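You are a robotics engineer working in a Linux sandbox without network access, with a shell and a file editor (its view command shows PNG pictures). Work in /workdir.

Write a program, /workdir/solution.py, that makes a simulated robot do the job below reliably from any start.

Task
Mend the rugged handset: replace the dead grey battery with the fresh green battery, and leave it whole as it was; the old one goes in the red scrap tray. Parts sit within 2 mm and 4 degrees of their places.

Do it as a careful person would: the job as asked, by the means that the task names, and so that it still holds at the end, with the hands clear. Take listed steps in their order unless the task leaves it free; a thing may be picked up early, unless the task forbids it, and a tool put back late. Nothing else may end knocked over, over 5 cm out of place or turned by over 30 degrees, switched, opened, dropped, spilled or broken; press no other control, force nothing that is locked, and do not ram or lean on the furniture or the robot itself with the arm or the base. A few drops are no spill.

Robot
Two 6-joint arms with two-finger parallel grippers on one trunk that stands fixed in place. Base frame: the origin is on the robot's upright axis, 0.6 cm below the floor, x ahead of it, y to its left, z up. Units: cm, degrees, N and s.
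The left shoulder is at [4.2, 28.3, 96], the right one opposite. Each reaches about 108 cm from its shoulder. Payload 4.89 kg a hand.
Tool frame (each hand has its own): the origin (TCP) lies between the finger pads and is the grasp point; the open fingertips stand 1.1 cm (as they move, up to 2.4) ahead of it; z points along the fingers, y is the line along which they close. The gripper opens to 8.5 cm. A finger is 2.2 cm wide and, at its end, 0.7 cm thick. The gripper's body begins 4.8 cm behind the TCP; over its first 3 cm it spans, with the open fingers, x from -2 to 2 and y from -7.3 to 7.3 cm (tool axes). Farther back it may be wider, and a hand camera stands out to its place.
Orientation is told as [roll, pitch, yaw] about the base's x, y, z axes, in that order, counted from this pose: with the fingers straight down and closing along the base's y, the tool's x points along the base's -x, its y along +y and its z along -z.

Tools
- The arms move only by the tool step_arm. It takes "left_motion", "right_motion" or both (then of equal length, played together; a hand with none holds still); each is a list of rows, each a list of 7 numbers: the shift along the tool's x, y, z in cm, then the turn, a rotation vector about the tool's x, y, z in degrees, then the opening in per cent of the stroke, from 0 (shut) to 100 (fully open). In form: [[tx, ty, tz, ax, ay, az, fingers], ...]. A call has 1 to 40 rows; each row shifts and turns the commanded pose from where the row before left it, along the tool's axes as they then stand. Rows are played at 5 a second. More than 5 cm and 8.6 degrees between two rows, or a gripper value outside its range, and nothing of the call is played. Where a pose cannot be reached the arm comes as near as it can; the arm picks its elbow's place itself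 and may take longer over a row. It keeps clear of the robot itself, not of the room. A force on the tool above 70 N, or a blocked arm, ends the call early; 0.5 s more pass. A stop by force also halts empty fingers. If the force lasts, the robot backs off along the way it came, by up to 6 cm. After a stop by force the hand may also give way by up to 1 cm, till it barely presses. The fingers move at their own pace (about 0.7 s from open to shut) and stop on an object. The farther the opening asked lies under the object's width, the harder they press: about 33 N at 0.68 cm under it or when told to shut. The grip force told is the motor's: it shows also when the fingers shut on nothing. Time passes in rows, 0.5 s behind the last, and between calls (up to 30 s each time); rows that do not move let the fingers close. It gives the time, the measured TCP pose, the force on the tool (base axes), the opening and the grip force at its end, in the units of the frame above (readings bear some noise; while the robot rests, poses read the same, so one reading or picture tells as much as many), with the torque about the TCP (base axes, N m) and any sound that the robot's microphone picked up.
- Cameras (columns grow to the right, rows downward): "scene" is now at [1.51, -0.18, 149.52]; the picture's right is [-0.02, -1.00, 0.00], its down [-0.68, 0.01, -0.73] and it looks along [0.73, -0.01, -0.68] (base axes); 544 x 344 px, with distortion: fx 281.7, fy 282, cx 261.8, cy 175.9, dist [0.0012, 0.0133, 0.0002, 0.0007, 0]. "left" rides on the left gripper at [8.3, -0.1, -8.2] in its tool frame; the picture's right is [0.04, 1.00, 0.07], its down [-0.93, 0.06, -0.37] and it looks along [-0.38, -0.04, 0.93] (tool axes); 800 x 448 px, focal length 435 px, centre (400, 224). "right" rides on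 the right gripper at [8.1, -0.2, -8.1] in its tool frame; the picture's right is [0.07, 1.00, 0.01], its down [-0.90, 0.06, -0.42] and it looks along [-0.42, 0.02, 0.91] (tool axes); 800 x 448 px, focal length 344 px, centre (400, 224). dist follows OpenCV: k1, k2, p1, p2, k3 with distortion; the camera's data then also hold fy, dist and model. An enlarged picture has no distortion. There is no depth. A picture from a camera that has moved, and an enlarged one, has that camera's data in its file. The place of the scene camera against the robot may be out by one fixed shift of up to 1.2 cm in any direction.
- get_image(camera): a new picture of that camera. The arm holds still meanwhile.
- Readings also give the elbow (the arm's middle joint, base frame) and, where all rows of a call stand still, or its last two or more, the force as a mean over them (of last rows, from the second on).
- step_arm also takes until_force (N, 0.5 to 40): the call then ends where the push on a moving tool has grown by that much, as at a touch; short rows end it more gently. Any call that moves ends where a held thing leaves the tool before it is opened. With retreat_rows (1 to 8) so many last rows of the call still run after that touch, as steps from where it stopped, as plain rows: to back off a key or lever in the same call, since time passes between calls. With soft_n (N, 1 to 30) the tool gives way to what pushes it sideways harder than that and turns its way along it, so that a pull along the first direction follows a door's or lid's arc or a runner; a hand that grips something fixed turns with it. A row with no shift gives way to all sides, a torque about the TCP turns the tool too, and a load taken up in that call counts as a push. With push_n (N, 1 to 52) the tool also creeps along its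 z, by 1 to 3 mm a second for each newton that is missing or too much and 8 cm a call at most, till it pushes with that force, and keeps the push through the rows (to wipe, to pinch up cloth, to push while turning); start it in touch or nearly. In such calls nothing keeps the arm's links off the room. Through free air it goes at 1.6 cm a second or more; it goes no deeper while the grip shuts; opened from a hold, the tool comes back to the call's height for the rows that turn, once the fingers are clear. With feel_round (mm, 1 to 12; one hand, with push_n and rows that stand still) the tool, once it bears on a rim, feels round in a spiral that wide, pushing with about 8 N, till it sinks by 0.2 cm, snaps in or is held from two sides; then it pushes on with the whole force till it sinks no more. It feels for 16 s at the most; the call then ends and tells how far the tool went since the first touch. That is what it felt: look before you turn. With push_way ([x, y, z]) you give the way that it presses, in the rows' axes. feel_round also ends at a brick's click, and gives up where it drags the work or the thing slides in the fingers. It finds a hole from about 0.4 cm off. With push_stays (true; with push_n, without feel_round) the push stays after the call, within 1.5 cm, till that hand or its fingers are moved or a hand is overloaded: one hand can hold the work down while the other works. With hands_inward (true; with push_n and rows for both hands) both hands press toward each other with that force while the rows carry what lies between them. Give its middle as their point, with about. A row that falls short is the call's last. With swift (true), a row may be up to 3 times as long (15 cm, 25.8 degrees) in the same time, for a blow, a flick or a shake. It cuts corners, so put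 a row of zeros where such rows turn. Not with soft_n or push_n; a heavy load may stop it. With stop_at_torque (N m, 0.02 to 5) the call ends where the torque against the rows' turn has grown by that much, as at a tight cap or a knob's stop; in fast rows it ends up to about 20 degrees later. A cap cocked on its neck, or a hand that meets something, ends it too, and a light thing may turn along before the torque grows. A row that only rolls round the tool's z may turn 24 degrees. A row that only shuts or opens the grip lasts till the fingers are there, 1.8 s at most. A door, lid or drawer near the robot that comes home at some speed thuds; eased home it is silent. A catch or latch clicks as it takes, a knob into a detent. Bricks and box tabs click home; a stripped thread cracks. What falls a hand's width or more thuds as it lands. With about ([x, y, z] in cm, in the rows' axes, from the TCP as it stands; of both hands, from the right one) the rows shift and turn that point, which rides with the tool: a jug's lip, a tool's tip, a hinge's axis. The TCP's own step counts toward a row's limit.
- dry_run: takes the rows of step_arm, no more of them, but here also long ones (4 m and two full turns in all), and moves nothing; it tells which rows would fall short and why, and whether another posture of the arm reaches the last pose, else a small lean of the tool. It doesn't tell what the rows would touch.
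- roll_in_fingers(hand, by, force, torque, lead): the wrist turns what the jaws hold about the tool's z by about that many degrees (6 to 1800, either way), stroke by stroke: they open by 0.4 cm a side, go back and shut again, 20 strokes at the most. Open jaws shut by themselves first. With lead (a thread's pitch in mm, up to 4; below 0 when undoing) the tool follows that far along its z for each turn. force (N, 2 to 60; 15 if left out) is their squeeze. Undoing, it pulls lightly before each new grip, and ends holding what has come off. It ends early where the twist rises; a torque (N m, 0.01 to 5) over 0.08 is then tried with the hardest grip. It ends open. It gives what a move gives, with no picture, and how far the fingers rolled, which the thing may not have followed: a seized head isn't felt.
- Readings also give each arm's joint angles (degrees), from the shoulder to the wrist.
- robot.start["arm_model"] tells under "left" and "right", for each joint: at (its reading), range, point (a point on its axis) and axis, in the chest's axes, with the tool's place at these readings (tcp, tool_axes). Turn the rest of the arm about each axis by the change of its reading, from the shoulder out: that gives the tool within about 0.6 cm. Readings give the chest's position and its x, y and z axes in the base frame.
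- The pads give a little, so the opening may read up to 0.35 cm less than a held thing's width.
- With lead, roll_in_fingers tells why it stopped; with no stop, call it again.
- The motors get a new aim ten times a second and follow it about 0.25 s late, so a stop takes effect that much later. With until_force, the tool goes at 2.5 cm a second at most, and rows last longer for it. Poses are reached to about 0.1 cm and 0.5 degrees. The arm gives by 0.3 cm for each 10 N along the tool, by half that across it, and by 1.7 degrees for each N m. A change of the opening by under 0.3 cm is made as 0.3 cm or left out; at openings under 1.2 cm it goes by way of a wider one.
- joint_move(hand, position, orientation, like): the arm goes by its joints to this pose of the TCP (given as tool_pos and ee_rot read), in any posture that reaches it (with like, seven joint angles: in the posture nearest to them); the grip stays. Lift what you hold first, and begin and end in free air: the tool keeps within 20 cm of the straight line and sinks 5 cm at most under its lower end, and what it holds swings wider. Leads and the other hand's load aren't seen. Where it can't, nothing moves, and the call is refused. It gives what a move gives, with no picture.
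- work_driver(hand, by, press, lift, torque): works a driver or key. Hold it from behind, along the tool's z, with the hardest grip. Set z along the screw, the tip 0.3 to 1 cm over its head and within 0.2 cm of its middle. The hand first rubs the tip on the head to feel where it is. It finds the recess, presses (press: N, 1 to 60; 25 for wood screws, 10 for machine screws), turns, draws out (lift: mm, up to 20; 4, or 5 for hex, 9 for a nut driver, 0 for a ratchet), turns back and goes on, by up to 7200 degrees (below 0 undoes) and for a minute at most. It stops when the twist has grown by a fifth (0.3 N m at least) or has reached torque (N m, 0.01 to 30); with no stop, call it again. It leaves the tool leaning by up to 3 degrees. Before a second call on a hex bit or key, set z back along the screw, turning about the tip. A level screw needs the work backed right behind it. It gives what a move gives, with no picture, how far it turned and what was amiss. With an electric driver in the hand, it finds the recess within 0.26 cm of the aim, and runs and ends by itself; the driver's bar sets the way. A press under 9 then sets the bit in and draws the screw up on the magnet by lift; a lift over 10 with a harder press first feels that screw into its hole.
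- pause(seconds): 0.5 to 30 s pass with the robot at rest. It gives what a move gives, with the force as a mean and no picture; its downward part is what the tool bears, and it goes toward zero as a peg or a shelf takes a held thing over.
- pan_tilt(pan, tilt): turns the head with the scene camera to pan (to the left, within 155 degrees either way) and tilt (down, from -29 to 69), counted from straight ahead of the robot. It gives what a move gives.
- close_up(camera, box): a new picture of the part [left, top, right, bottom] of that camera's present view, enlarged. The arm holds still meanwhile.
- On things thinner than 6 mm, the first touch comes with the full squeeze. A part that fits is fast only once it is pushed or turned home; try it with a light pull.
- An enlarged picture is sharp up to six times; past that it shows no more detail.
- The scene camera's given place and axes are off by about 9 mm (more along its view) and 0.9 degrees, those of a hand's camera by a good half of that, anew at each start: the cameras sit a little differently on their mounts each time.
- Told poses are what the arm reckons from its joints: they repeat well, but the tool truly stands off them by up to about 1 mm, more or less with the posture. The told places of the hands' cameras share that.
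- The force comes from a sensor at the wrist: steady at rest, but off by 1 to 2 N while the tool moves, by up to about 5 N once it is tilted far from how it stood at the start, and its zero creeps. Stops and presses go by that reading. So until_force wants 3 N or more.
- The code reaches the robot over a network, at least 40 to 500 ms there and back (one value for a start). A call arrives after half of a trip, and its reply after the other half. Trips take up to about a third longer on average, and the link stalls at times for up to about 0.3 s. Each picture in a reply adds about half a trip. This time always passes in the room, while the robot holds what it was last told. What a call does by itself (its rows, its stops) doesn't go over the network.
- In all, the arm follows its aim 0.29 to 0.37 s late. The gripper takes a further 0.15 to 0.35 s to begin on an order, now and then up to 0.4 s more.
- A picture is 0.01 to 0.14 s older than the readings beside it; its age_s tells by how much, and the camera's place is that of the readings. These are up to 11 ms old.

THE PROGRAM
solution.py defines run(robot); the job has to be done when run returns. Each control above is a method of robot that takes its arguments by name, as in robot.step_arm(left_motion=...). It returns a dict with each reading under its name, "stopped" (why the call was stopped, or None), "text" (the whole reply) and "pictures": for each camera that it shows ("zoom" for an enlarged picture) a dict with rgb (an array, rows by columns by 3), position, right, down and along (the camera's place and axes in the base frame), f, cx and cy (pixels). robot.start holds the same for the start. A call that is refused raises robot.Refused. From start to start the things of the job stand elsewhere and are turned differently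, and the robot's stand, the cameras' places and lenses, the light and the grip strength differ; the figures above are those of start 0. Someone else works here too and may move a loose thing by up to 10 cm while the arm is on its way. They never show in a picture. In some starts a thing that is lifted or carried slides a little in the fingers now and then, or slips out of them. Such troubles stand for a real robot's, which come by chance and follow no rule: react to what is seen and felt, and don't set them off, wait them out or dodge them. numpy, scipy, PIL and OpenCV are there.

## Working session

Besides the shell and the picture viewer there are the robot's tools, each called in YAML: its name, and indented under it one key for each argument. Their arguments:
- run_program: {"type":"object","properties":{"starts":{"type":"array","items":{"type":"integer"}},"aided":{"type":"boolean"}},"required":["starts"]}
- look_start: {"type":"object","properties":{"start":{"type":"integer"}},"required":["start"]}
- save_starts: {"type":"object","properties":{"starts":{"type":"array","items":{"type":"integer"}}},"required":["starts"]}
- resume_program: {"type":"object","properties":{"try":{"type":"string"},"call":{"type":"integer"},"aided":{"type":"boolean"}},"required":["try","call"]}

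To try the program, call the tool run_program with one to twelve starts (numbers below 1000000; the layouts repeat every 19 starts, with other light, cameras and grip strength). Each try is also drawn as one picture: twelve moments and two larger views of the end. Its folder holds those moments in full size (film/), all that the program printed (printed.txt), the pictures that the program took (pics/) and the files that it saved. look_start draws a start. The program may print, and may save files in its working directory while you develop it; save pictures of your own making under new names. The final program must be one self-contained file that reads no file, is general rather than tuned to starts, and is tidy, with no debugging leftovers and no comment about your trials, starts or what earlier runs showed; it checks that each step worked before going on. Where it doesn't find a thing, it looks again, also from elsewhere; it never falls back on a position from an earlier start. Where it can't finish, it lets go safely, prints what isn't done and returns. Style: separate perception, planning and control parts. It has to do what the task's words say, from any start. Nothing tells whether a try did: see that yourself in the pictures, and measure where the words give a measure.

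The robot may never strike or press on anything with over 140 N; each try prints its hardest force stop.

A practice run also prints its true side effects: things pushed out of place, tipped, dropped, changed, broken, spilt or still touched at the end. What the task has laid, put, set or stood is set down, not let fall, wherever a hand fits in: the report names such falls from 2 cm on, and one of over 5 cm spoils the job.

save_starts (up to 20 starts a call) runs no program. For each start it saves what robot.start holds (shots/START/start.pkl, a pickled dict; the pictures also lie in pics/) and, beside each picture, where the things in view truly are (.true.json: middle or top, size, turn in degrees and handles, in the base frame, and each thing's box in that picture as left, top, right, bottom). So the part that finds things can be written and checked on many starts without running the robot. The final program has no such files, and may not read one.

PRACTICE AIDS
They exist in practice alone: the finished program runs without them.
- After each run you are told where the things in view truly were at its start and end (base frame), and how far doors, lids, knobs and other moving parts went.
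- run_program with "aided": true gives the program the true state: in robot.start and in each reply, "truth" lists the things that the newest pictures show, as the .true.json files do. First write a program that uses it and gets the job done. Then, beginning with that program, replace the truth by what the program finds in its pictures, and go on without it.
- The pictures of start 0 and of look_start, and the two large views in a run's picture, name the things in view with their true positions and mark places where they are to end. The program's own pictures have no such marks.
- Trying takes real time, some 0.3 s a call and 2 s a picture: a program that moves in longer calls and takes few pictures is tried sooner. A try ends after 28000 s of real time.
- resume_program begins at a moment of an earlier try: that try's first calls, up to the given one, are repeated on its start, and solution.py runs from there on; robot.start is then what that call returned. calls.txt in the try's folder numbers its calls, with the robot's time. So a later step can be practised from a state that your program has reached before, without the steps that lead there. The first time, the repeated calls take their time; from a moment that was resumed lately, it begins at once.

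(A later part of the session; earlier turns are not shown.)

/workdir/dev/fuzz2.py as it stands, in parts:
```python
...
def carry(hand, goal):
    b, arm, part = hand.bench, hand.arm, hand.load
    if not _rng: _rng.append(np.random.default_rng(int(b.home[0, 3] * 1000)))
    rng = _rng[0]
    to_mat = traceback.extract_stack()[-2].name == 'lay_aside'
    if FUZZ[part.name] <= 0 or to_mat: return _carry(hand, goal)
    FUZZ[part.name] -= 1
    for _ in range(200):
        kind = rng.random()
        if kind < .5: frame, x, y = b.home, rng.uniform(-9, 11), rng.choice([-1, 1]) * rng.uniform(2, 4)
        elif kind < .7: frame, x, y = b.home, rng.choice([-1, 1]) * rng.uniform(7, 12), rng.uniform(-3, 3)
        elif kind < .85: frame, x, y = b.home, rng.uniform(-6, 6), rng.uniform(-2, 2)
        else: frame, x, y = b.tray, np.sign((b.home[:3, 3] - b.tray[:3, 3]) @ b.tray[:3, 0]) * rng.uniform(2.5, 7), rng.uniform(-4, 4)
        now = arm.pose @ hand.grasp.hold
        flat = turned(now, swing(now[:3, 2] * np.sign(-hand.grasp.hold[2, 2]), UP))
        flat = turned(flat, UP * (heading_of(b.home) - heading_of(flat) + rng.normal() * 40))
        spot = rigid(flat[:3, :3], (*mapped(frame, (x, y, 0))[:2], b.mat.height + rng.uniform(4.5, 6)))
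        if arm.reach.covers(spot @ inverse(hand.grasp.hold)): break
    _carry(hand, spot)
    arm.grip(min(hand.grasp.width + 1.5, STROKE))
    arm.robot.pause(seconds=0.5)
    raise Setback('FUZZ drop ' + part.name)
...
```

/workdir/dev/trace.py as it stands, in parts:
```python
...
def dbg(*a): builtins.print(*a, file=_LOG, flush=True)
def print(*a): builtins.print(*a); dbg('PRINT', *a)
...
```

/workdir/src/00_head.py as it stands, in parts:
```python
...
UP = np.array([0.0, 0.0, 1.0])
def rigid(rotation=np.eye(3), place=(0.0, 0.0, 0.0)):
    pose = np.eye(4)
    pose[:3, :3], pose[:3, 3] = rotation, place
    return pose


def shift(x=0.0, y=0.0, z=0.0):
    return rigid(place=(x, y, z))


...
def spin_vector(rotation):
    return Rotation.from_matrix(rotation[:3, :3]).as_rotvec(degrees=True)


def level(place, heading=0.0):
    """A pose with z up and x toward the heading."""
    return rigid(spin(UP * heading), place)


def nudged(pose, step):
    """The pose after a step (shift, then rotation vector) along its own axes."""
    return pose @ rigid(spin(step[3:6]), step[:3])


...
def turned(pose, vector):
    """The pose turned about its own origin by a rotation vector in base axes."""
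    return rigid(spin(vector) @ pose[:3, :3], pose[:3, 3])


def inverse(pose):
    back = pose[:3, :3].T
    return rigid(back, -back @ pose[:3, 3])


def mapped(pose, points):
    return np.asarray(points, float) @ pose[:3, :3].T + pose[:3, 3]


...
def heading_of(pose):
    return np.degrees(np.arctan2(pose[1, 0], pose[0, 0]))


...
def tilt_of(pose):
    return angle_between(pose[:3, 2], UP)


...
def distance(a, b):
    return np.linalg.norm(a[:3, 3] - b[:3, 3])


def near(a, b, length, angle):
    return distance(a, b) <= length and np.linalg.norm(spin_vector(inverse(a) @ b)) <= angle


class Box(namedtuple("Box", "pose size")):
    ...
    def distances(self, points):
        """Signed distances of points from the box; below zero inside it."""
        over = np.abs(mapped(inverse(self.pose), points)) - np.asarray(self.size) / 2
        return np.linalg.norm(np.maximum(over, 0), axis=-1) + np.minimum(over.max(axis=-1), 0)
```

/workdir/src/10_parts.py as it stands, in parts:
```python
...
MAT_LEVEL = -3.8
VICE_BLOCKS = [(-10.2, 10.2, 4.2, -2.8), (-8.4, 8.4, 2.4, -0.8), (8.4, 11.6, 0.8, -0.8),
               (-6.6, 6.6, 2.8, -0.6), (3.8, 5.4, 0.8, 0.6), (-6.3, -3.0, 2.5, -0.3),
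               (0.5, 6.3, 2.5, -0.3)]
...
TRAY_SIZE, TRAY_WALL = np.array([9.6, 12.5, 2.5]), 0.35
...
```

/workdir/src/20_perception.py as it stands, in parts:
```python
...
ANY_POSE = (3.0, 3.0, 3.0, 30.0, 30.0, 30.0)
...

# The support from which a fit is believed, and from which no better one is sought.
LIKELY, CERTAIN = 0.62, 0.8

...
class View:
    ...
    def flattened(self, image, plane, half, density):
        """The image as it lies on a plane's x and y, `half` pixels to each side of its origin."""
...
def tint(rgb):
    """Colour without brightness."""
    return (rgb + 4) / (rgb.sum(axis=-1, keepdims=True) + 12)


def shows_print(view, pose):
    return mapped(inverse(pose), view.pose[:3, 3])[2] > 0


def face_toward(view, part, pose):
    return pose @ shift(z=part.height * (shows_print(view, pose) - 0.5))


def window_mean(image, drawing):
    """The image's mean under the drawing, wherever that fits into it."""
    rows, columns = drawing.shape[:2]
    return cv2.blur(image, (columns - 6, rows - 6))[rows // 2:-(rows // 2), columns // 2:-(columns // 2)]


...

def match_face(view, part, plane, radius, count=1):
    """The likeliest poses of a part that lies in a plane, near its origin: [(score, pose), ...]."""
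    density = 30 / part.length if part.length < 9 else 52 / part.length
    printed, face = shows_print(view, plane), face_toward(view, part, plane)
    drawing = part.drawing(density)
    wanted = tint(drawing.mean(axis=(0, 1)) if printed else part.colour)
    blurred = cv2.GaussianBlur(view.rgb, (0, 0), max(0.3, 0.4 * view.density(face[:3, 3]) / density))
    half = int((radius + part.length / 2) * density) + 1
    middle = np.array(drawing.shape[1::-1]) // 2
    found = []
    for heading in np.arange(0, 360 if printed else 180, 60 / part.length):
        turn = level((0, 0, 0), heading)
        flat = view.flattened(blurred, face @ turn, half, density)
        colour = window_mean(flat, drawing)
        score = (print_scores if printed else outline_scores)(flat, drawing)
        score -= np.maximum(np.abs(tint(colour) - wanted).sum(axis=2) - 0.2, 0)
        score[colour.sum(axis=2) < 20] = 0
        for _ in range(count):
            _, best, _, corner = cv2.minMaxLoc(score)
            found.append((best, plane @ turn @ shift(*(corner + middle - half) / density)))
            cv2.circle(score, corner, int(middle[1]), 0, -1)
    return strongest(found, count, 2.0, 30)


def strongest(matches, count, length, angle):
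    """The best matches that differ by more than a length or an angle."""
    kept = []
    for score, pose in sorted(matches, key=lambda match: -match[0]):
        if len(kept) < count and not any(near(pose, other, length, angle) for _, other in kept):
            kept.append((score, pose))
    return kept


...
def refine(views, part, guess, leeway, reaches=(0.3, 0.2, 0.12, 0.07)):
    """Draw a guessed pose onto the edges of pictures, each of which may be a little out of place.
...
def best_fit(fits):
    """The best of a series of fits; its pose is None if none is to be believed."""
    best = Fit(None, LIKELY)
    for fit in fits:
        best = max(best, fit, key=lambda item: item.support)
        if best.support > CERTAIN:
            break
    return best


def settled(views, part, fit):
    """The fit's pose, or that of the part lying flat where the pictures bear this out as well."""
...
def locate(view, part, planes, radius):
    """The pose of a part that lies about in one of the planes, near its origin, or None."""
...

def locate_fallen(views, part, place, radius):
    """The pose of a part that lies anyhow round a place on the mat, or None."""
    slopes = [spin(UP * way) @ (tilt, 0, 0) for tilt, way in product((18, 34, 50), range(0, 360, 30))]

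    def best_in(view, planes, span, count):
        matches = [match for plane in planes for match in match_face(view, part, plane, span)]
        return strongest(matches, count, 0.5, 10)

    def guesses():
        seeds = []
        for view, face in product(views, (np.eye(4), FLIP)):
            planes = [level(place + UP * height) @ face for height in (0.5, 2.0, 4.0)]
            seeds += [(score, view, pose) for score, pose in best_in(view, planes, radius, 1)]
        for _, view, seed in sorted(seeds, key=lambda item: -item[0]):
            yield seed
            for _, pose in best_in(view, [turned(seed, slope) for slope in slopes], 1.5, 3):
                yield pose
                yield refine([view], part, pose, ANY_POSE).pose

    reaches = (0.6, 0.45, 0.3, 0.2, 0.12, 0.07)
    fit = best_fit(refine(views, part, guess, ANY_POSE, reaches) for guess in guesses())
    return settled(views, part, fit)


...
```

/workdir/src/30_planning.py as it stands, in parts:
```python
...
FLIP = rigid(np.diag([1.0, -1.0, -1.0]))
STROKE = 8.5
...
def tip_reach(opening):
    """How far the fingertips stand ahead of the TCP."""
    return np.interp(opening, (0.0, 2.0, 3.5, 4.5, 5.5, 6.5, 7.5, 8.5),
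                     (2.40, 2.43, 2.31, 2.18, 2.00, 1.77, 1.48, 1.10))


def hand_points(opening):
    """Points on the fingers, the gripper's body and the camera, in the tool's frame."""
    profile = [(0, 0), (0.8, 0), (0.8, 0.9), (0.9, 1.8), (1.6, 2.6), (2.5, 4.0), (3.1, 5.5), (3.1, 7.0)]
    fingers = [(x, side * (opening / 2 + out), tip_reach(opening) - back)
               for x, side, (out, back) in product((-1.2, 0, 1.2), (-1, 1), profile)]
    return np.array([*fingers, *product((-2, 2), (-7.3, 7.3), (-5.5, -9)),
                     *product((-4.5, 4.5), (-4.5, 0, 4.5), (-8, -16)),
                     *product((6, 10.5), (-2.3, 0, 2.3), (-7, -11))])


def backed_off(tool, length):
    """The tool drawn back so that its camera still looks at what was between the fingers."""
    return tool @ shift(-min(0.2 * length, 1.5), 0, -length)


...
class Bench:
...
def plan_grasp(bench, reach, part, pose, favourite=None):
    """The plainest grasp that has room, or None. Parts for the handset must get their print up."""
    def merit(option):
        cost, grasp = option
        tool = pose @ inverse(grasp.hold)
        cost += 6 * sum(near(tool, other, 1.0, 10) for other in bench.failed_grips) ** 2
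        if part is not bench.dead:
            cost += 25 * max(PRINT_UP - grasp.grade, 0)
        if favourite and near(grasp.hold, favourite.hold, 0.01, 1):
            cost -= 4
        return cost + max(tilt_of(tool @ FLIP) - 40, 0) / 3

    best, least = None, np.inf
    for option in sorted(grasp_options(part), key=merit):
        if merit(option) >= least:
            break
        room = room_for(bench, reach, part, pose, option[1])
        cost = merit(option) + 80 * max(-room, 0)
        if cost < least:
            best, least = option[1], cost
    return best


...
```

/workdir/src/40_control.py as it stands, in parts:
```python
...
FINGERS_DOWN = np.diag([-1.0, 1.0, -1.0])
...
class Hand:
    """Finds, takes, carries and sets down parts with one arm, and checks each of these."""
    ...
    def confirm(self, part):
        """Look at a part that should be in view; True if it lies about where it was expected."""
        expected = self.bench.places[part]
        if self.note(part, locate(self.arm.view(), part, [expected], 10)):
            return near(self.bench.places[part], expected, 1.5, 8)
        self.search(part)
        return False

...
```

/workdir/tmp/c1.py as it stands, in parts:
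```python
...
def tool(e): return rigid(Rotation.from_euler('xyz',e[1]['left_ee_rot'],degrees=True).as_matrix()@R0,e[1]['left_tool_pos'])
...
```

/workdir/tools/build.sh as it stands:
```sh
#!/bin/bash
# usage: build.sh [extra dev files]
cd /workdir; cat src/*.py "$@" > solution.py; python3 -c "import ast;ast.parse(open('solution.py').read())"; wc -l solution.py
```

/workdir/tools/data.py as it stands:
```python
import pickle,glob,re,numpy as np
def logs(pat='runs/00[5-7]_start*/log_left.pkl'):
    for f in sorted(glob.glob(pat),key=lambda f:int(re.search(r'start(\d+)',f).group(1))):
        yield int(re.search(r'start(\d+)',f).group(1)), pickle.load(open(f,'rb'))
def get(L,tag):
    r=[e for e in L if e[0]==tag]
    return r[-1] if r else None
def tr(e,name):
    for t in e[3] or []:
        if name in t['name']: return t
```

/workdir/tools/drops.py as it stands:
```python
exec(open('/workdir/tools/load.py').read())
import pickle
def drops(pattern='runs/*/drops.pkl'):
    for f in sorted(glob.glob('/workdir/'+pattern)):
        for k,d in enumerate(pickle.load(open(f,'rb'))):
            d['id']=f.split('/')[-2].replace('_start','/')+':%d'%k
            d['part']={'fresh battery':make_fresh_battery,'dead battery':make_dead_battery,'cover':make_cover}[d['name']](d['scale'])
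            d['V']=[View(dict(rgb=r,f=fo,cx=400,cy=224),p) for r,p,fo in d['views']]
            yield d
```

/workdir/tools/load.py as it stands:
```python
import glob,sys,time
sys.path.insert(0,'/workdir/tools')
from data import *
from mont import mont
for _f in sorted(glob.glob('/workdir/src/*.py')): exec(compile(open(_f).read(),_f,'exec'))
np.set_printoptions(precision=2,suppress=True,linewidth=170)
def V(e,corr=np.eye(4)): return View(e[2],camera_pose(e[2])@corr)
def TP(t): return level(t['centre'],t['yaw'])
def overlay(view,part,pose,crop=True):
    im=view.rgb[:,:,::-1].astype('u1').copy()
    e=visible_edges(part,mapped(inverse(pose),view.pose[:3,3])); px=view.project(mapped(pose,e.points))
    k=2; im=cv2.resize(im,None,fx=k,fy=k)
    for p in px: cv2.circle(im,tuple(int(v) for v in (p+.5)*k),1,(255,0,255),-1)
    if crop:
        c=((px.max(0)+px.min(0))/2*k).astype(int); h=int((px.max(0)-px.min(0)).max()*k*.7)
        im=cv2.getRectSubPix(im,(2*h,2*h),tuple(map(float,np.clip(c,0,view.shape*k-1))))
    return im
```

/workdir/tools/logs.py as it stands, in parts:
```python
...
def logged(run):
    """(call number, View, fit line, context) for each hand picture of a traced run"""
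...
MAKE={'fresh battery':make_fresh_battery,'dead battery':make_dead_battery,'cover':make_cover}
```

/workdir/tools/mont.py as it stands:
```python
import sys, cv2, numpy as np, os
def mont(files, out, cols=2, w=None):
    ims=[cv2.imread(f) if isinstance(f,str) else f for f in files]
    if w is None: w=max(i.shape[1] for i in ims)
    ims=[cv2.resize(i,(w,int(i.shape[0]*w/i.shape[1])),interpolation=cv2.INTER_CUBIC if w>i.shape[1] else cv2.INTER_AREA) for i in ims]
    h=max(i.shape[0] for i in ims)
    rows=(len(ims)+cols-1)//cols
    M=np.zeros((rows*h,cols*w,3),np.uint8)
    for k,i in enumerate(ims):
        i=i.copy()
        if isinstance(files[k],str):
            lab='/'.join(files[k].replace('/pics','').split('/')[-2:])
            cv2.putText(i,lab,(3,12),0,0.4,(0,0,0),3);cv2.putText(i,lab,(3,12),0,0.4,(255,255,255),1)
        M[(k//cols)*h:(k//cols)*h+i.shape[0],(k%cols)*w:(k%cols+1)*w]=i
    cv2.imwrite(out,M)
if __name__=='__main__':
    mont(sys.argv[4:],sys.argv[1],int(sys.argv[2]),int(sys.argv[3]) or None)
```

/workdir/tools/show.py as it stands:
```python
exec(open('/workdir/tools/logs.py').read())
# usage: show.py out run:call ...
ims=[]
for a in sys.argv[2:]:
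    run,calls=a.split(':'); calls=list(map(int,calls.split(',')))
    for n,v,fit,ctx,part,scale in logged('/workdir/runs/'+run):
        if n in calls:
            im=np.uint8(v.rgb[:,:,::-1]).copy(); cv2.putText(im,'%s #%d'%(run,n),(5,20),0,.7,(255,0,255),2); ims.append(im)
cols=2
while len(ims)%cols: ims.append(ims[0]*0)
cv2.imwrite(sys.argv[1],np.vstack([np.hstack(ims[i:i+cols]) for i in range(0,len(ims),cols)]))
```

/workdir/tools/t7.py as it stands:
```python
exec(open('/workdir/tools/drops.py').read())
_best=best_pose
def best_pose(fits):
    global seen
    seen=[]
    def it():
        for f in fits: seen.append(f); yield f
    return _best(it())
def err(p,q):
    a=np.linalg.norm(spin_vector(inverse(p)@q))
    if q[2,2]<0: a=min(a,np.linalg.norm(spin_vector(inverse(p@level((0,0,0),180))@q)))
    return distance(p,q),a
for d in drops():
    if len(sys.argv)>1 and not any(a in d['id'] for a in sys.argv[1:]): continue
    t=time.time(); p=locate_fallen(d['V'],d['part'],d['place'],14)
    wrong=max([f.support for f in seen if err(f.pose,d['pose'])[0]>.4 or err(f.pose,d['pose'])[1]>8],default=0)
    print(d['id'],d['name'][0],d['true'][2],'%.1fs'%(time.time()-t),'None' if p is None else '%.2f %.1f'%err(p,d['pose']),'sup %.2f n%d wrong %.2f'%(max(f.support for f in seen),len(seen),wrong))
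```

View /workdir/tmp/a.png

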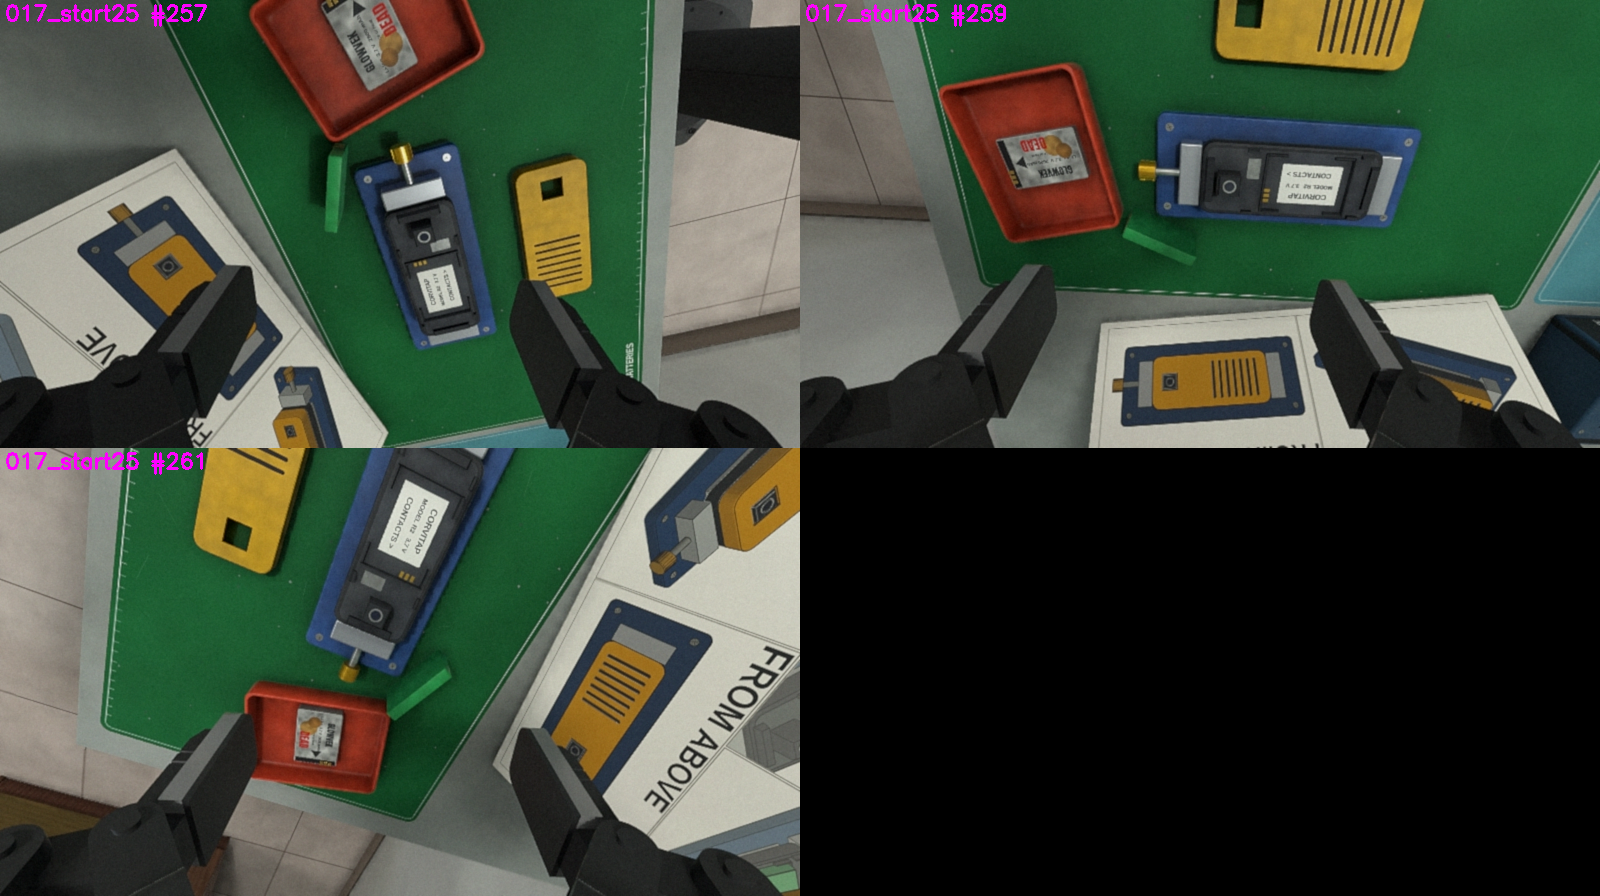

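```bash
cd /workdir && grep -E "calibrate|locate_tray|touch_top" runs/017_start25/debug.txt | cut -c1-150 | head; sed -n '/#150 /,/#156 /p' runs/017_start25/debug.txt | cut -c1-150; cat > tools/t12.py <<'EOF'
exec(open('/workdir/tools/load.py').read())
scale=1.015; home=level((64.2,1.5,77.0),-84); tray=level((66.1,-17.3,74.4),-70)
vice=[Box(home @ shift(scale * (x0 + x1) / 2, 0, scale * (top + MAT_LEVEL) / 2), scale * np.array([x1 - x0, 2 * half, top - MAT_LEVEL])) for x0, x1, half, top in VICE_BLOCKS]
for pos,rot in (([62.83,-10.5,78.04],[-0.4,-28.3,31.6]),([63.44,-10.13,77.97],[-.2,-14.4,31.6]),([62.04,-11.06,77.97],[0,-43.6,31.8])):
    T=rigid(Rotation.from_euler('xyz',rot,degrees=True).as_matrix()@FINGERS_DOWN,pos)
    p=mapped(T,hand_points(5.04))
    d=np.array([b.distances(p) for b in vice+[Box(tray,TRAY_SIZE)]]); print(d.min(1)); k=d.min(0).argmin(); print(mapped(inverse(home),p[k]), hand_points(5.04)[k])
EOF
python3 tools/t12.py
```

```text
  < locate_tray <[ 65.5  -19.29  76.21] h110.0 t0.0> cpu 0.0
  < calibrate (<[0.12 0.28 0.13] h-0.0 t0.4>, <[64.32  1.52 76.47] h-83.8 t0.0>, 1.014) cpu 0.0
> touch_top cover <[64.32  1.52 76.47] h-83.8 t0.0> 2.100
  < touch_top 77.600 cpu 0.0
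  < locate_tray <[ 66.29 -17.69  74.39] h110.0 t0.0> cpu 0.0
  < locate_tray <[ 66.14 -17.27  74.39] h109.7 t0.0> cpu 0.0
   #150 278.4 r 16  [61.06, -11.72, 85.63] [0.8, -28.2, 31.0] F [0.0, 1.1, 0.4] w 5.04 j7 -16.1
> confirm fresh battery
   #151 get_image right
  fit <[ 62.78 -10.6   74.9 ] h-148.4 t29.9> support 0.94 of 1
  < confirm True cpu 0.0
  < choose_grasp Grasp(<[1.52 0.   1.86] h0.0 t180.0> w4.06 2) cpu 0.0
   #152 280.6 r 6  [62.13, -11.14, 79.45] [1.3, -30.0, 31.8] F [0.3, 0.9, -0.1] w 5.04 j7 -16.9
> confirm fresh battery
   #153 get_image right
  fit <[ 62.74 -10.62  74.97] h-148.3 t28.7> support 0.93 of 1
  < confirm True cpu 0.0
  < approach Grasp(<[1.52 0.   1.86] h0.0 t180.0> w4.06 2) cpu 0.3
> take fresh battery Grasp(<[1.52 0.   1.86] h0.0 t180.0> w4.06 2)
   #154 282.1 r 3 feel [62.51, -10.68, 78.53] [-0.1, -28.3, 31.6] F [-0.2, 0.5, 0.6] w 5.04 j7 -15.7
   #155 284.4 r 15 feel [62.83, -10.5, 78.04] [-0.4, -28.3, 31.6] F [0.2, 1.1, 0.8] w 5.04 j7 -15.5 stopped in row 8 (right hand): the force on the to
PRINT Setback: the fingers did not get down beside the fresh battery
> recover
   #156 286.3 r 6  [60.58, -11.91, 85.7] [0.1, -28.6, 31.4] F [0.0, 1.4, -0.4] w 5.04 j7 -16.3
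[ 1.46  0.57  1.18  1.28  2.8  10.97  1.53  0.01]
[14.83 -1.25 -1.34] [ 1.2  -3.32  2.08]
[ 1.48  0.05  0.73  1.07  2.53 10.33  1.38  0.02]
[14.77 -1.12 -1.33] [ 1.2  -3.32  2.08]
[ 1.48  1.17  2.    1.81  3.45 11.34  1.99 -0.02]
[15.01 -1.51 -1.37] [ 1.2  -3.32  2.08]
```

```bash
cd /workdir && cat > tools/edit.py <<'EOF'
def sub(path, old, new):
    s=open(path).read(); assert s.count(old)==1,(path,old,s.count(old)); open(path,'w').write(s.replace(old,new))
def between(path, start, end, new):
    s=open(path).read(); a=s.index(start); b=s.index(end,a); open(path,'w').write(s[:a]+new+s[b:])
H='src/00_head.py'; M='src/10_parts.py'; P='src/20_perception.py'; S='src/21_survey.py'; L='src/30_planning.py'; C='src/40_control.py'; J='src/50_job.py'
EOF
python3 - <<'EOF'
exec(open('tools/edit.py').read())
between(P,'def match_face(view','def strongest(','''def match_drawing(view, drawing, density, face, radius, count):
    """The likeliest poses of a drawing in a plane, near its origin: [(score, pose), ...]."""
    printed = np.ptp(drawing, axis=(0, 1)).any()
    wanted = tint(drawing.mean(axis=(0, 1)))
    blurred = cv2.GaussianBlur(view.rgb, (0, 0), max(0.3, 0.4 * view.density(face[:3, 3]) / density))
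    middle = np.array(drawing.shape[1::-1]) // 2
    half = int(radius * density + middle[0]) + 2
    found = []
    for heading in np.arange(0, 360 if printed else 180, 125 / middle[0]):
        plane = face @ level((0, 0, 0), heading)
        flat = view.flattened(blurred, plane, half, density)
        colour = window_mean(flat, drawing)
        score = (print_scores if printed else outline_scores)(flat, drawing)
        score -= np.maximum(np.abs(tint(colour) - wanted).sum(axis=2) - 0.2, 0)
        score[colour.sum(axis=2) < 20] = 0
        for _ in range(count):
            _, best, _, corner = cv2.minMaxLoc(score)
            found.append((best, plane @ shift(*(corner + middle - half) / density)))
            cv2.circle(score, corner, int(middle[1]), 0, -1)
    return strongest(found, count, 2.0, 30)


def match_face(view, part, plane, radius, count=1):
    """The likeliest poses of a part that lies in a plane, with either face toward the camera."""
    density = 5.0 if part.length < 9 else 4.0
    drawing, face = part.drawing(density), face_toward(view, part, plane)
    if not shows_print(view, plane):
        drawing[:] = part.colour
    return [(score, pose @ inverse(face) @ plane)
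            for score, pose in match_drawing(view, drawing, density, face, radius, count)]


def match_edge(view, part, place, radius):
    """The likeliest poses of a part that stands on a long edge round a place."""
    density = 8 / part.height
    drawing = np.full((9, int(part.length * density) | 1, 3), part.colour, np.float32)
    (_, top), = match_drawing(view, drawing, density, level(place + UP * part.width), radius, 1)
    return [nudged(top, (0, 0, -part.width / 2, roll, 0, 0)) @ level((0, 0, 0), turn)
            for roll, turn in product((90, -90), (0, 180))]


''')
sub(P,'''        for _, view, seed in sorted(seeds, key=lambda item: -item[0]):
            yield seed
            for _, pose in best_in(view, [turned(seed, slope) for slope in slopes], 1.5, 3):
                yield pose
                yield refine([view], part, pose, ANY_POSE).pose
''','''        for _, view, seed in sorted(seeds, key=lambda item: -item[0]):
            yield seed
            for _, pose in best_in(view, [turned(seed, slope) for slope in slopes], 1.5, 3):
                yield pose
                yield refine([view], part, pose, ANY_POSE).pose
        for view in views:
            yield from match_edge(view, part, place, radius)
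''')
sub(P,'''# The support from which a fit is believed, and from which no better one is sought.
LIKELY, CERTAIN = 0.62, 0.8''','''# The support from which a fit bears out a known pose, from which it is believed anywhere,
# and from which no better one is sought.
PLAUSIBLE, LIKELY, CERTAIN = 0.45, 0.62, 0.8''')
sub(P,'''def locate_fallen(views''','''def relocate(view, part, expected):
    """The pose of a part that may have been moved a little, or be partly hidden; or None."""
    pose = locate(view, part, [expected, expected @ FLIP], 10)
    if pose is None:
        fit = refine([view], part, expected, ANY_POSE)
        if fit.support > PLAUSIBLE and near(fit.pose, expected, 0.6, 6):
            return settled([view], part, fit)
    return pose


def locate_fallen(views''')
sub(C,'locate(self.arm.view(), part, [expected], 10)','relocate(self.arm.view(), part, expected)')
sub(L,'profile = [(0, 0), (0.8, 0),','profile = [(0, 0), (0.4, 0), (0.8, 0),')
sub(L,'''        cost += 6 * sum(near(tool, other, 1.0, 10) for other in bench.failed_grips) ** 2
''','''        cost += 8 * sum(same_fingertips(tool, other) for other in bench.failed_grips) ** 2
''')
sub(L,'''        cost = merit(option) + 80 * max(-room, 0)''','''        cost = merit(option) + (20 - 80 * room if room < 0 else 0)''')
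sub(L,'''def backed_off(tool''','''def same_fingertips(a, b):
    tips = shift(z=tip_reach(STROKE / 2))
    return distance(a @ tips, b @ tips) < 1.2 and abs(a[:3, 1] @ b[:3, 1]) > 0.9


def backed_off(tool''')
EOF
cat > tools/t13.py <<'EOF'
exec(open('/workdir/tools/logs.py').read())
_best=best_fit
def best_fit(fits):
    global seen
    seen=[]
    def it():
        for f in fits: seen.append(f); yield f
    return _best(it())
run,calls=sys.argv[1].split(':'); calls=list(map(int,calls.split(',')))
Vs=[]
for n,v,fit,ctx,part,scale in logged('/workdir/runs/'+run):
    if n in calls: Vs.append(v); Pt=MAKE[part](scale)
place=(Vs[1].tool@FLIP@shift(-3.6,0,-20))[:3,3]
t=time.time(); p=locate_fallen(Vs,Pt,place,14); print(time.time()-t)
for f in sorted(seen,key=lambda f:-f.support)[:6]: print(f.pose[:3,3],'h %.0f t %.0f sup %.2f'%(heading_of(f.pose),tilt_of(f.pose),f.support),f.pose[:3,2])
b=max(seen,key=lambda f:f.support)
cv2.imwrite('/workdir/tmp/a.png',np.hstack([cv2.resize(overlay(v,Pt,b.pose),(400,400)) for v in Vs]))
EOF
python3 tools/t13.py 017_start25:257,259,261
```

```text
10.00225830078125
[70.92 -7.4  75.1 ] h -107 t 89 sup 0.75 [ 0.95 -0.3   0.01]
[70.92 -7.4  75.1 ] h -107 t 89 sup 0.75 [ 0.95 -0.3   0.01]
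[70.92 -7.4  75.1 ] h -107 t 89 sup 0.75 [ 0.95 -0.3   0.01]
[70.92 -7.4  75.1 ] h 73 t 89 sup 0.75 [ 0.95 -0.3   0.01]
[70.92 -7.4  75.1 ] h 73 t 89 sup 0.74 [ 0.95 -0.3   0.01]
[70.92 -7.4  75.1 ] h 73 t 89 sup 0.74 [ 0.95 -0.3   0.01]
```

```bash
cd /workdir && python3 - <<'EOF'
exec(open('tools/edit.py').read())
sub(P,'''        best = max(best, fit, key=lambda item: item.support)
''','''        if fit.support > best.support + 0.02:
            best = fit
''')
sub(P,'0.45, 0.62, 0.8','0.45, 0.6, 0.8')
EOF
sed -i 's/best_pose/best_fit/g' tools/t7.py; (python3 tools/t7.py /20 /24 > tmp/o1 & python3 tools/t7.py /26 /32 > tmp/o2; wait; cat tmp/o1 tmp/o2 | awk '$5>0.13 || $5=="None" || $8<0.72')
tools/build.sh dev/trace.py dev/fuzz2.py
```

```text
016/20:6 f 17 10.4s 0.95 1.9 sup 0.71 n54 wrong 0.71
016/32:6 f 22 11.0s 0.05 0.6 sup 0.70 n54 wrong 0.56
1583 solution.py
```

run_program:
  starts: [22,25,27,28]
  aided: true

```text
start 22: the program ran to its end; ended at 625 s after 348 calls; force stops 0; side effects: none; picture: runs/018_start22/film.png
truly, at the start (base frame, cm): fresh green battery middle [89.5, 9.2, 74.2], turned 26.0 degrees; yellow battery cover middle [73.1, -0.2, 77.7], turned -148.0 degrees; cell tray top [56.0, -9.5, 74.1], turned -162.0 degrees; leaflet middle [88.0, -24.5, 87.2], turned -151.0 degrees; red scrap tray middle [56.0, -9.5, 75.0], turned -162.0 degrees
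truly, at the end (base frame, cm): fresh green battery middle [74.2, 0.4, 77.6], turned -148.0 degrees; yellow battery cover middle [73.1, -0.2, 77.7], turned -148.0 degrees; dead grey battery middle [56.1, -9.3, 74.6], turned 109.0 degrees; cell tray top [56.0, -9.5, 74.1], turned -162.0 degrees
Setback: FUZZ drop dead battery
found tilt 0
Setback: FUZZ drop dead battery
found tilt 19
Setback: FUZZ drop fresh battery
found tilt 180
Setback: FUZZ drop fresh battery
found tilt 41
Setback: FUZZ drop fresh battery
found tilt 180
Setback: the fingers did not get down beside the fresh battery
Done: the handset is whole with the fresh battery, and the dead one is in the tray.
calls 348 time 624.8

start 25: the program ran to its end; ended at 644 s after 262 calls; force stops 0; side effects: none; picture: runs/018_start25/film.png
truly, at the start (base frame, cm): fresh green battery middle [67.9, 17.8, 73.6], turned 15.0 degrees; yellow battery cover middle [64.2, 1.5, 77.0], turned -84.0 degrees; cell tray top [66.1, -17.3, 73.5], turned -70.0 degrees; red scrap tray middle [66.1, -17.3, 74.4], turned -70.0 degrees; blue plug middle [64.2, 37.7, 73.8], turned -148.0 degrees; blue lead middle [55.9, 40.3, 73.5]; blue plug middle [68.7, 40.5, 73.8], turned -101.0 degrees; leaflet middle [86.5, 9.1, 85.5], turned -75.0 degrees; white lead middle [51.5, 45.2, 73.4]; white plug middle [63.1, 47.0, 73.6], turned -99.0 degrees
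truly, at the end (base frame, cm): fresh green battery middle [70.2, 1.5, 76.5], turned -155.0 degrees; yellow battery cover middle [53.3, 0.9, 73.8], turned -84.0 degrees; dead grey battery middle [66.1, -17.3, 74.0], turned -70.0 degrees; cell tray top [66.1, -17.3, 73.5], turned -70.0 degrees
Setback: FUZZ drop dead battery
found tilt 26
found tilt 0
Setback: FUZZ drop dead battery
found tilt 26
Setback: FUZZ drop fresh battery
found tilt 16
Setback: FUZZ drop fresh battery
found tilt 33
Setback: FUZZ drop fresh battery
Stopped: the fresh battery is nowhere to be seen. Not done: lay the fresh battery in the handset; put the cover back on.
calls 262 time 644.3

start 27: the program ran to its end; ended at 483 s after 281 calls; force stops 0; side effects: none; picture: runs/018_start27/film.png
truly, at the start (base frame, cm): fresh green battery middle [33.1, 14.3, 75.3], turned -74.0 degrees; yellow battery cover middle [49.3, 7.4, 78.6], turned -80.0 degrees; cell tray top [49.9, -14.4, 75.2], turned -91.0 degrees; blue plug middle [54.1, 44.2, 75.5], turned -51.0 degrees; red scrap tray middle [49.9, -14.4, 76.1], turned -91.0 degrees; blue plug middle [46.6, 48.6, 75.5], turned -133.0 degrees; leaflet middle [71.0, 7.5, 87.2], turned -97.0 degrees; blue lead middle [40.4, 41.9, 75.0]; white plug middle [45.3, 57.6, 75.3], turned -85.0 degrees; white plug middle [41.4, 59.5, 75.3], turned -62.0 degrees; white lead middle [34.6, 52.9, 75.0]
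truly, at the end (base frame, cm): fresh green battery middle [49.2, 8.5, 78.4], turned -80.0 degrees; yellow battery cover middle [49.3, 7.4, 78.6], turned -80.0 degrees; dead grey battery middle [49.9, -14.3, 75.7], turned -1.0 degrees; cell tray top [49.9, -14.4, 75.2], turned -91.0 degrees; white lead middle [34.6, 52.9, 75.0]; blue lead middle [40.4, 41.9, 75.0]
Setback: FUZZ drop dead battery
found tilt 180
Setback: FUZZ drop dead battery
found tilt 158
Setback: FUZZ drop fresh battery
found tilt 180
Setback: FUZZ drop fresh battery
found tilt 32
Setback: FUZZ drop fresh battery
found tilt 32
Done: the handset is whole with the fresh battery, and the dead one is in the tray.
calls 281 time 482.7

start 28: the program ran to its end; ended at 423 s after 238 calls; force stops 0; side effects: none; picture: runs/018_start28/film.png
truly, at the start (base frame, cm): fresh green battery middle [46.0, 15.9, 75.4], turned 161.0 degrees; yellow battery cover middle [56.2, -10.3, 78.7], turned -97.0 degrees; cell tray top [53.6, -29.3, 75.3], turned -78.0 degrees; red scrap tray middle [53.6, -29.3, 76.2], turned -78.0 degrees; blue lead middle [54.5, 23.4, 75.2]; blue plug middle [66.7, 24.5, 75.6], turned -97.0 degrees; blue plug middle [66.1, 25.9, 75.6], turned -98.0 degrees; leaflet middle [76.8, -7.9, 88.1], turned -90.0 degrees; white lead middle [62.0, 34.1, 75.2]; white plug middle [72.5, 34.7, 75.5], turned -64.0 degrees
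truly, at the end (base frame, cm): fresh green battery middle [56.3, -9.2, 78.6], turned -97.0 degrees; yellow battery cover middle [56.2, -10.3, 78.7], turned -97.0 degrees; dead grey battery middle [53.7, -29.4, 75.8], turned -167.0 degrees; cell tray top [53.6, -29.3, 75.3], turned -78.0 degrees
Setback: FUZZ drop dead battery
found tilt 30
Setback: FUZZ drop dead battery
found tilt 23
Setback: stopped in row 19 (right hand): the held thing left the tool; the commanded pose is now the measured one
found tilt 0
Setback: FUZZ drop fresh battery
found tilt 0
Setback: FUZZ drop fresh battery
found tilt 0
Done: the handset is whole with the fresh battery, and the dead one is in the tray.
calls 238 time 422.5
```

```bash
cd /workdir && grep -A16 "FUZZ drop fresh" runs/018_start25/debug.txt | tail -17 | grep -E "get_image|TRUE|fit"; grep "TRUE fresh" runs/018_start25/debug.txt | tail -2; c=$(grep -A16 "FUZZ drop fresh" runs/018_start25/debug.txt | tail -17 | grep get_image | head -3 | sed 's/.*#\([0-9]*\) .*/\1/' | paste -sd,); python3 tools/t13.py 018_start25:$c; python3 tools/show.py tmp/b.png 018_start25:$c
```

```text
   #220 get_image right
   #222 get_image right
   #224 get_image right
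  fit None support 0.34 of 54
   #226 get_image right
   #228 get_image right
          TRUE fresh green battery [67.5, 1.1, 79.2] -112.0 0
          TRUE fresh green battery [70.2, 1.5, 76.5] -155.0 100
9.719102144241333
[58.   -7.36 73.9 ] h -173 t 176 sup 0.33 [ 0.04  0.05 -1.  ]
[57.99 -7.36 73.89] h -173 t 177 sup 0.32 [ 0.04  0.05 -1.  ]
[53.03 -7.91 78.09] h 176 t 148 sup 0.29 [-0.21  0.48 -0.85]
[57.95 -7.47 74.17] h -174 t 165 sup 0.28 [-0.07 -0.25 -0.97]
[58.08 -7.48 73.56] h -168 t 159 sup 0.28 [ 0.19 -0.3  -0.93]
[70.24  1.98 77.  ] h 74 t 144 sup 0.27 [ 0.26  0.53 -0.81]
```

View /workdir/tmp/b.png

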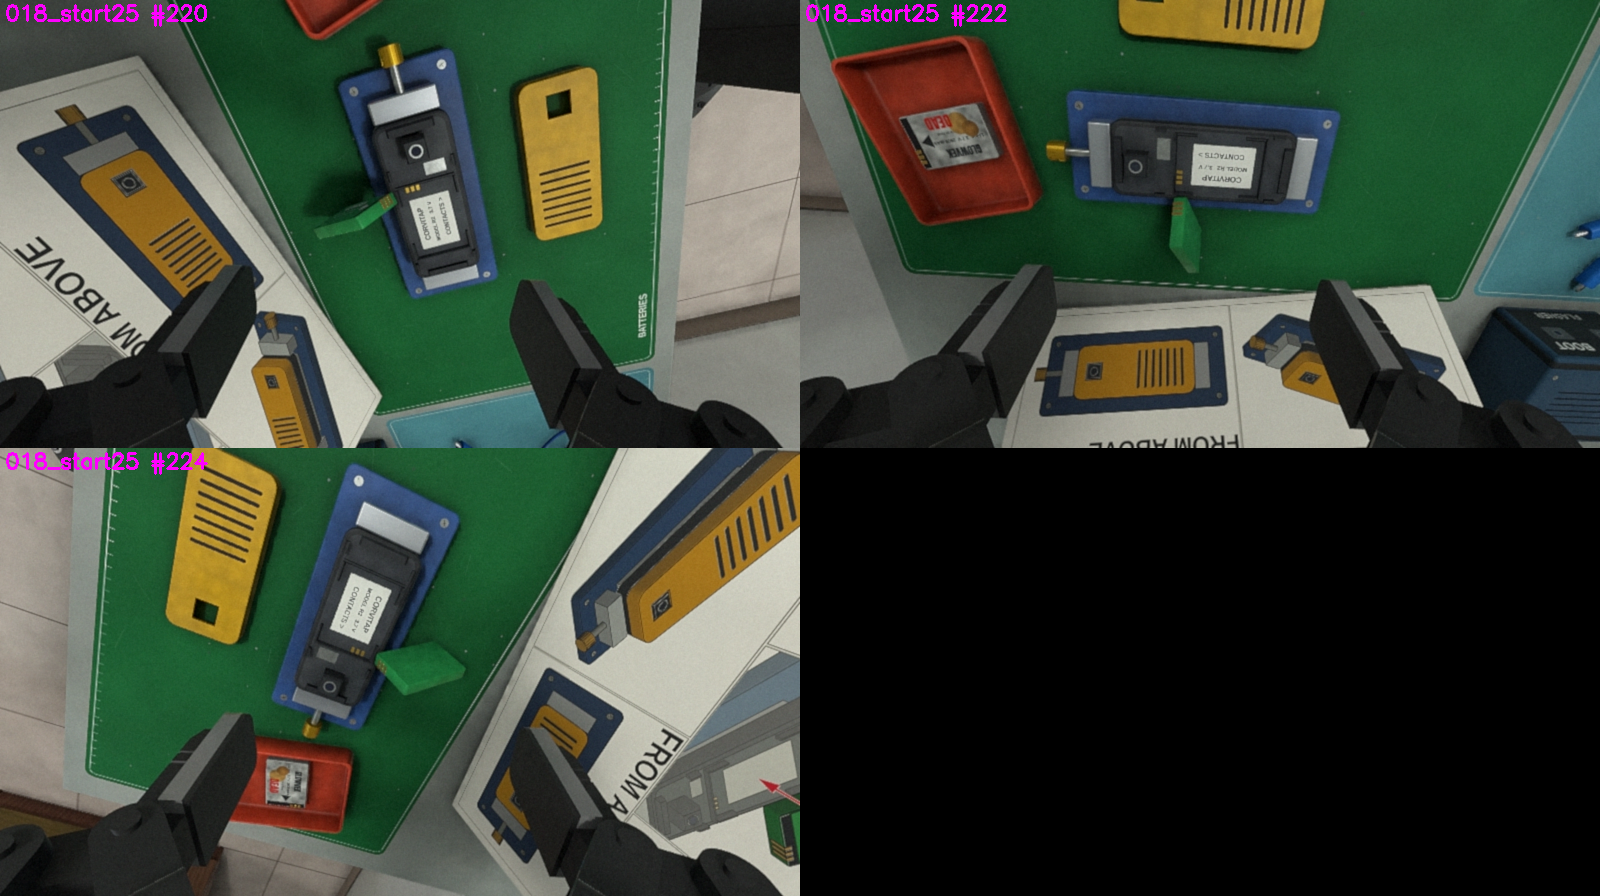

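```bash
cd /workdir && sed "s/^FUZZ = .*/FUZZ = {'dead battery': 0, 'fresh battery': 0, 'cover': 4}/; s/rng.uniform(4.5, 6)/rng.uniform(5.5, 7)/" dev/fuzz2.py > dev/fuzz3.py && tools/build.sh dev/trace.py dev/fuzz3.py
```

```text
1583 solution.py
```

run_program:
  starts: [29,30,31,33]
  aided: true

```text
start 29: the program ran to its end; ended at 281 s after 154 calls; force stops 0; side effects: none; picture: runs/019_start29/film.png
truly, at the start (base frame, cm): fresh green battery middle [53.5, 26.1, 74.4], turned -59.0 degrees; yellow battery cover middle [58.3, -4.3, 77.6], turned -86.0 degrees; cell tray top [58.5, -25.3, 74.3], turned -71.0 degrees; blue plug middle [59.8, 28.2, 74.6], turned -116.0 degrees; blue plug middle [61.7, 36.6, 74.6], turned -86.0 degrees; white plug middle [61.6, 38.8, 74.5], turned -100.0 degrees; blue lead middle [48.8, 33.6, 74.2]; red scrap tray middle [58.5, -25.3, 75.2], turned -71.0 degrees; white lead middle [49.6, 40.1, 74.2]; white plug middle [55.2, 49.5, 74.5], turned -24.0 degrees; leaflet middle [79.4, 3.1, 88.3], turned -84.0 degrees
truly, at the end (base frame, cm): fresh green battery middle [58.2, -3.2, 77.5], turned -86.0 degrees; yellow battery cover middle [64.9, -14.7, 76.0], turned -77.0 degrees; dead grey battery middle [58.6, -25.2, 74.8], turned -72.0 degrees; cell tray top [58.5, -25.3, 74.3], turned -71.0 degrees
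Setback: FUZZ drop cover
found tilt 0
Setback: FUZZ drop cover
found tilt 60
Stopped: the cover is out of reach. Not done: take the cover off; put the dead battery in the scrap tray; lay the fresh battery in the handset; put the cover back on.
calls 154 time 281.2

start 30: the program ran to its end; ended at 555 s after 324 calls; force stops 0; side effects: none; picture: runs/019_start30/film.png
truly, at the start (base frame, cm): fresh green battery middle [76.3, 6.2, 75.4], turned 94.0 degrees; yellow battery cover middle [62.2, 6.0, 78.9], turned -131.0 degrees; cell tray top [49.6, -6.2, 75.3], turned -137.0 degrees; red scrap tray middle [49.6, -6.2, 76.2], turned -137.0 degrees; blue lead middle [77.2, 37.4, 75.1]; leaflet middle [88.1, -8.4, 89.0], turned -129.0 degrees; blue plug middle [85.4, 28.4, 75.6], turned -95.0 degrees
truly, at the end (base frame, cm): fresh green battery middle [63.1, 7.0, 78.8], turned -131.0 degrees; yellow battery cover middle [62.2, 6.0, 78.9], turned -131.0 degrees; dead grey battery middle [49.5, -6.3, 75.8], turned -137.0 degrees; cell tray top [49.6, -6.2, 75.3], turned -137.0 degrees
found tilt 0
Setback: FUZZ drop cover
found tilt 6
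Setback: FUZZ drop cover
found tilt 24
Setback: FUZZ drop cover
found tilt 22
Setback: FUZZ drop cover
found tilt 180
Done: the handset is whole with the fresh battery, and the dead one is in the tray.
calls 324 time 554.7

start 31: the program ran to its end; ended at 718 s after 312 calls; force stops 0; side effects: none; picture: runs/019_start31/film.png
truly, at the start (base frame, cm): fresh green battery middle [51.1, 16.2, 74.8], turned -17.0 degrees; yellow battery cover middle [65.2, 3.4, 78.1], turned -75.0 degrees; cell tray top [66.4, -17.8, 74.7], turned -81.0 degrees; blue lead middle [49.6, 33.6, 74.5]; blue plug middle [58.9, 34.8, 75.0], turned -30.0 degrees; red scrap tray middle [66.4, -17.8, 75.6], turned -81.0 degrees; blue plug middle [60.9, 41.9, 75.0], turned -88.0 degrees; white lead middle [49.9, 47.8, 74.5]; white plug middle [61.8, 50.8, 74.8], turned -31.0 degrees; white plug middle [55.6, 55.2, 74.8], turned -86.0 degrees; leaflet middle [86.9, 16.0, 87.2], turned -84.0 degrees
truly, at the end (base frame, cm): fresh green battery middle [64.9, 4.5, 78.0], turned -75.0 degrees; yellow battery cover middle [68.5, 6.5, 76.9], turned -74.0 degrees; dead grey battery middle [66.4, -17.9, 75.2], turned -82.0 degrees; cell tray top [66.4, -17.8, 74.7], turned -81.0 degrees
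Setback: FUZZ drop cover
found tilt 30
Setback: FUZZ drop cover
found tilt 24
Setback: the fingers did not get down beside the cover
Setback: FUZZ drop cover
found tilt 22
Setback: FUZZ drop cover
Stopped: the cover is nowhere to be seen. Not done: put the cover back on.
calls 312 time 717.7

start 33: the program ran to its end; ended at 599 s after 297 calls; force stops 0; side effects: none; picture: runs/019_start33/film.png
truly, at the start (base frame, cm): fresh green battery middle [67.8, 11.6, 74.8], turned -93.0 degrees; yellow battery cover middle [61.7, -1.4, 78.2], turned -146.0 degrees; cell tray top [45.9, -11.1, 74.7], turned -139.0 degrees; leaflet middle [78.3, -23.1, 88.6], turned -150.0 degrees; red scrap tray middle [45.9, -11.1, 75.6], turned -139.0 degrees; blue lead middle [92.6, 28.0, 74.6]; blue plug middle [91.5, 12.7, 75.0], turned -175.0 degrees; blue plug middle [99.3, 21.4, 75.0], turned 155.0 degrees
truly, at the end (base frame, cm): fresh green battery middle [62.8, -0.7, 78.0], turned -146.0 degrees; yellow battery cover middle [66.4, -5.7, 75.7], turned -149.0 degrees; dead grey battery middle [45.9, -11.1, 75.2], turned -139.0 degrees; cell tray top [45.9, -11.1, 74.7], turned -139.0 degrees
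Setback: FUZZ drop cover
found tilt 6
found tilt 0
Setback: FUZZ drop cover
found tilt 36
Setback: the fingers did not get down beside the cover
Setback: the fingers did not get down beside the cover
Setback: FUZZ drop cover
found tilt 14
Setback: the fingers did not get down beside the cover
Setback: the fingers did not get down beside the cover
Setback: the fingers did not get down beside the cover
Setback: the fingers did not get down beside the cover
Setback: the fingers did not get down beside the cover
Setback: the fingers did not get down beside the cover
Setback: the fingers did not get down beside the cover
Setback: the fingers did not get down beside the cover
Setback: the fingers did not get down beside the cover
Setback: the fingers did not get down beside the cover
Setback: the fingers did not get down beside the cover
Stopped: too many setbacks. Not done: take the cover off; put the dead battery in the scrap tray; lay the fresh battery in the handset; put the cover back on.
calls 297 time 598.6
```

```bash
cd /workdir && cat >> dev/trace.py <<'EOF'
_check = Hand.check_load
def _c(self):
    old = self.grasp.hold; r = _check(self); d = inverse(old) @ self.grasp.hold
    dbg('  HOLD', self.load.name, d[:3, 3], spin_vector(d), 'SLID' if not near(old, self.grasp.hold, 0.25, 3) else ''); return r
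Hand.check_load = _c
EOF
tools/build.sh dev/trace.py
```

```text
1555 solution.py
```

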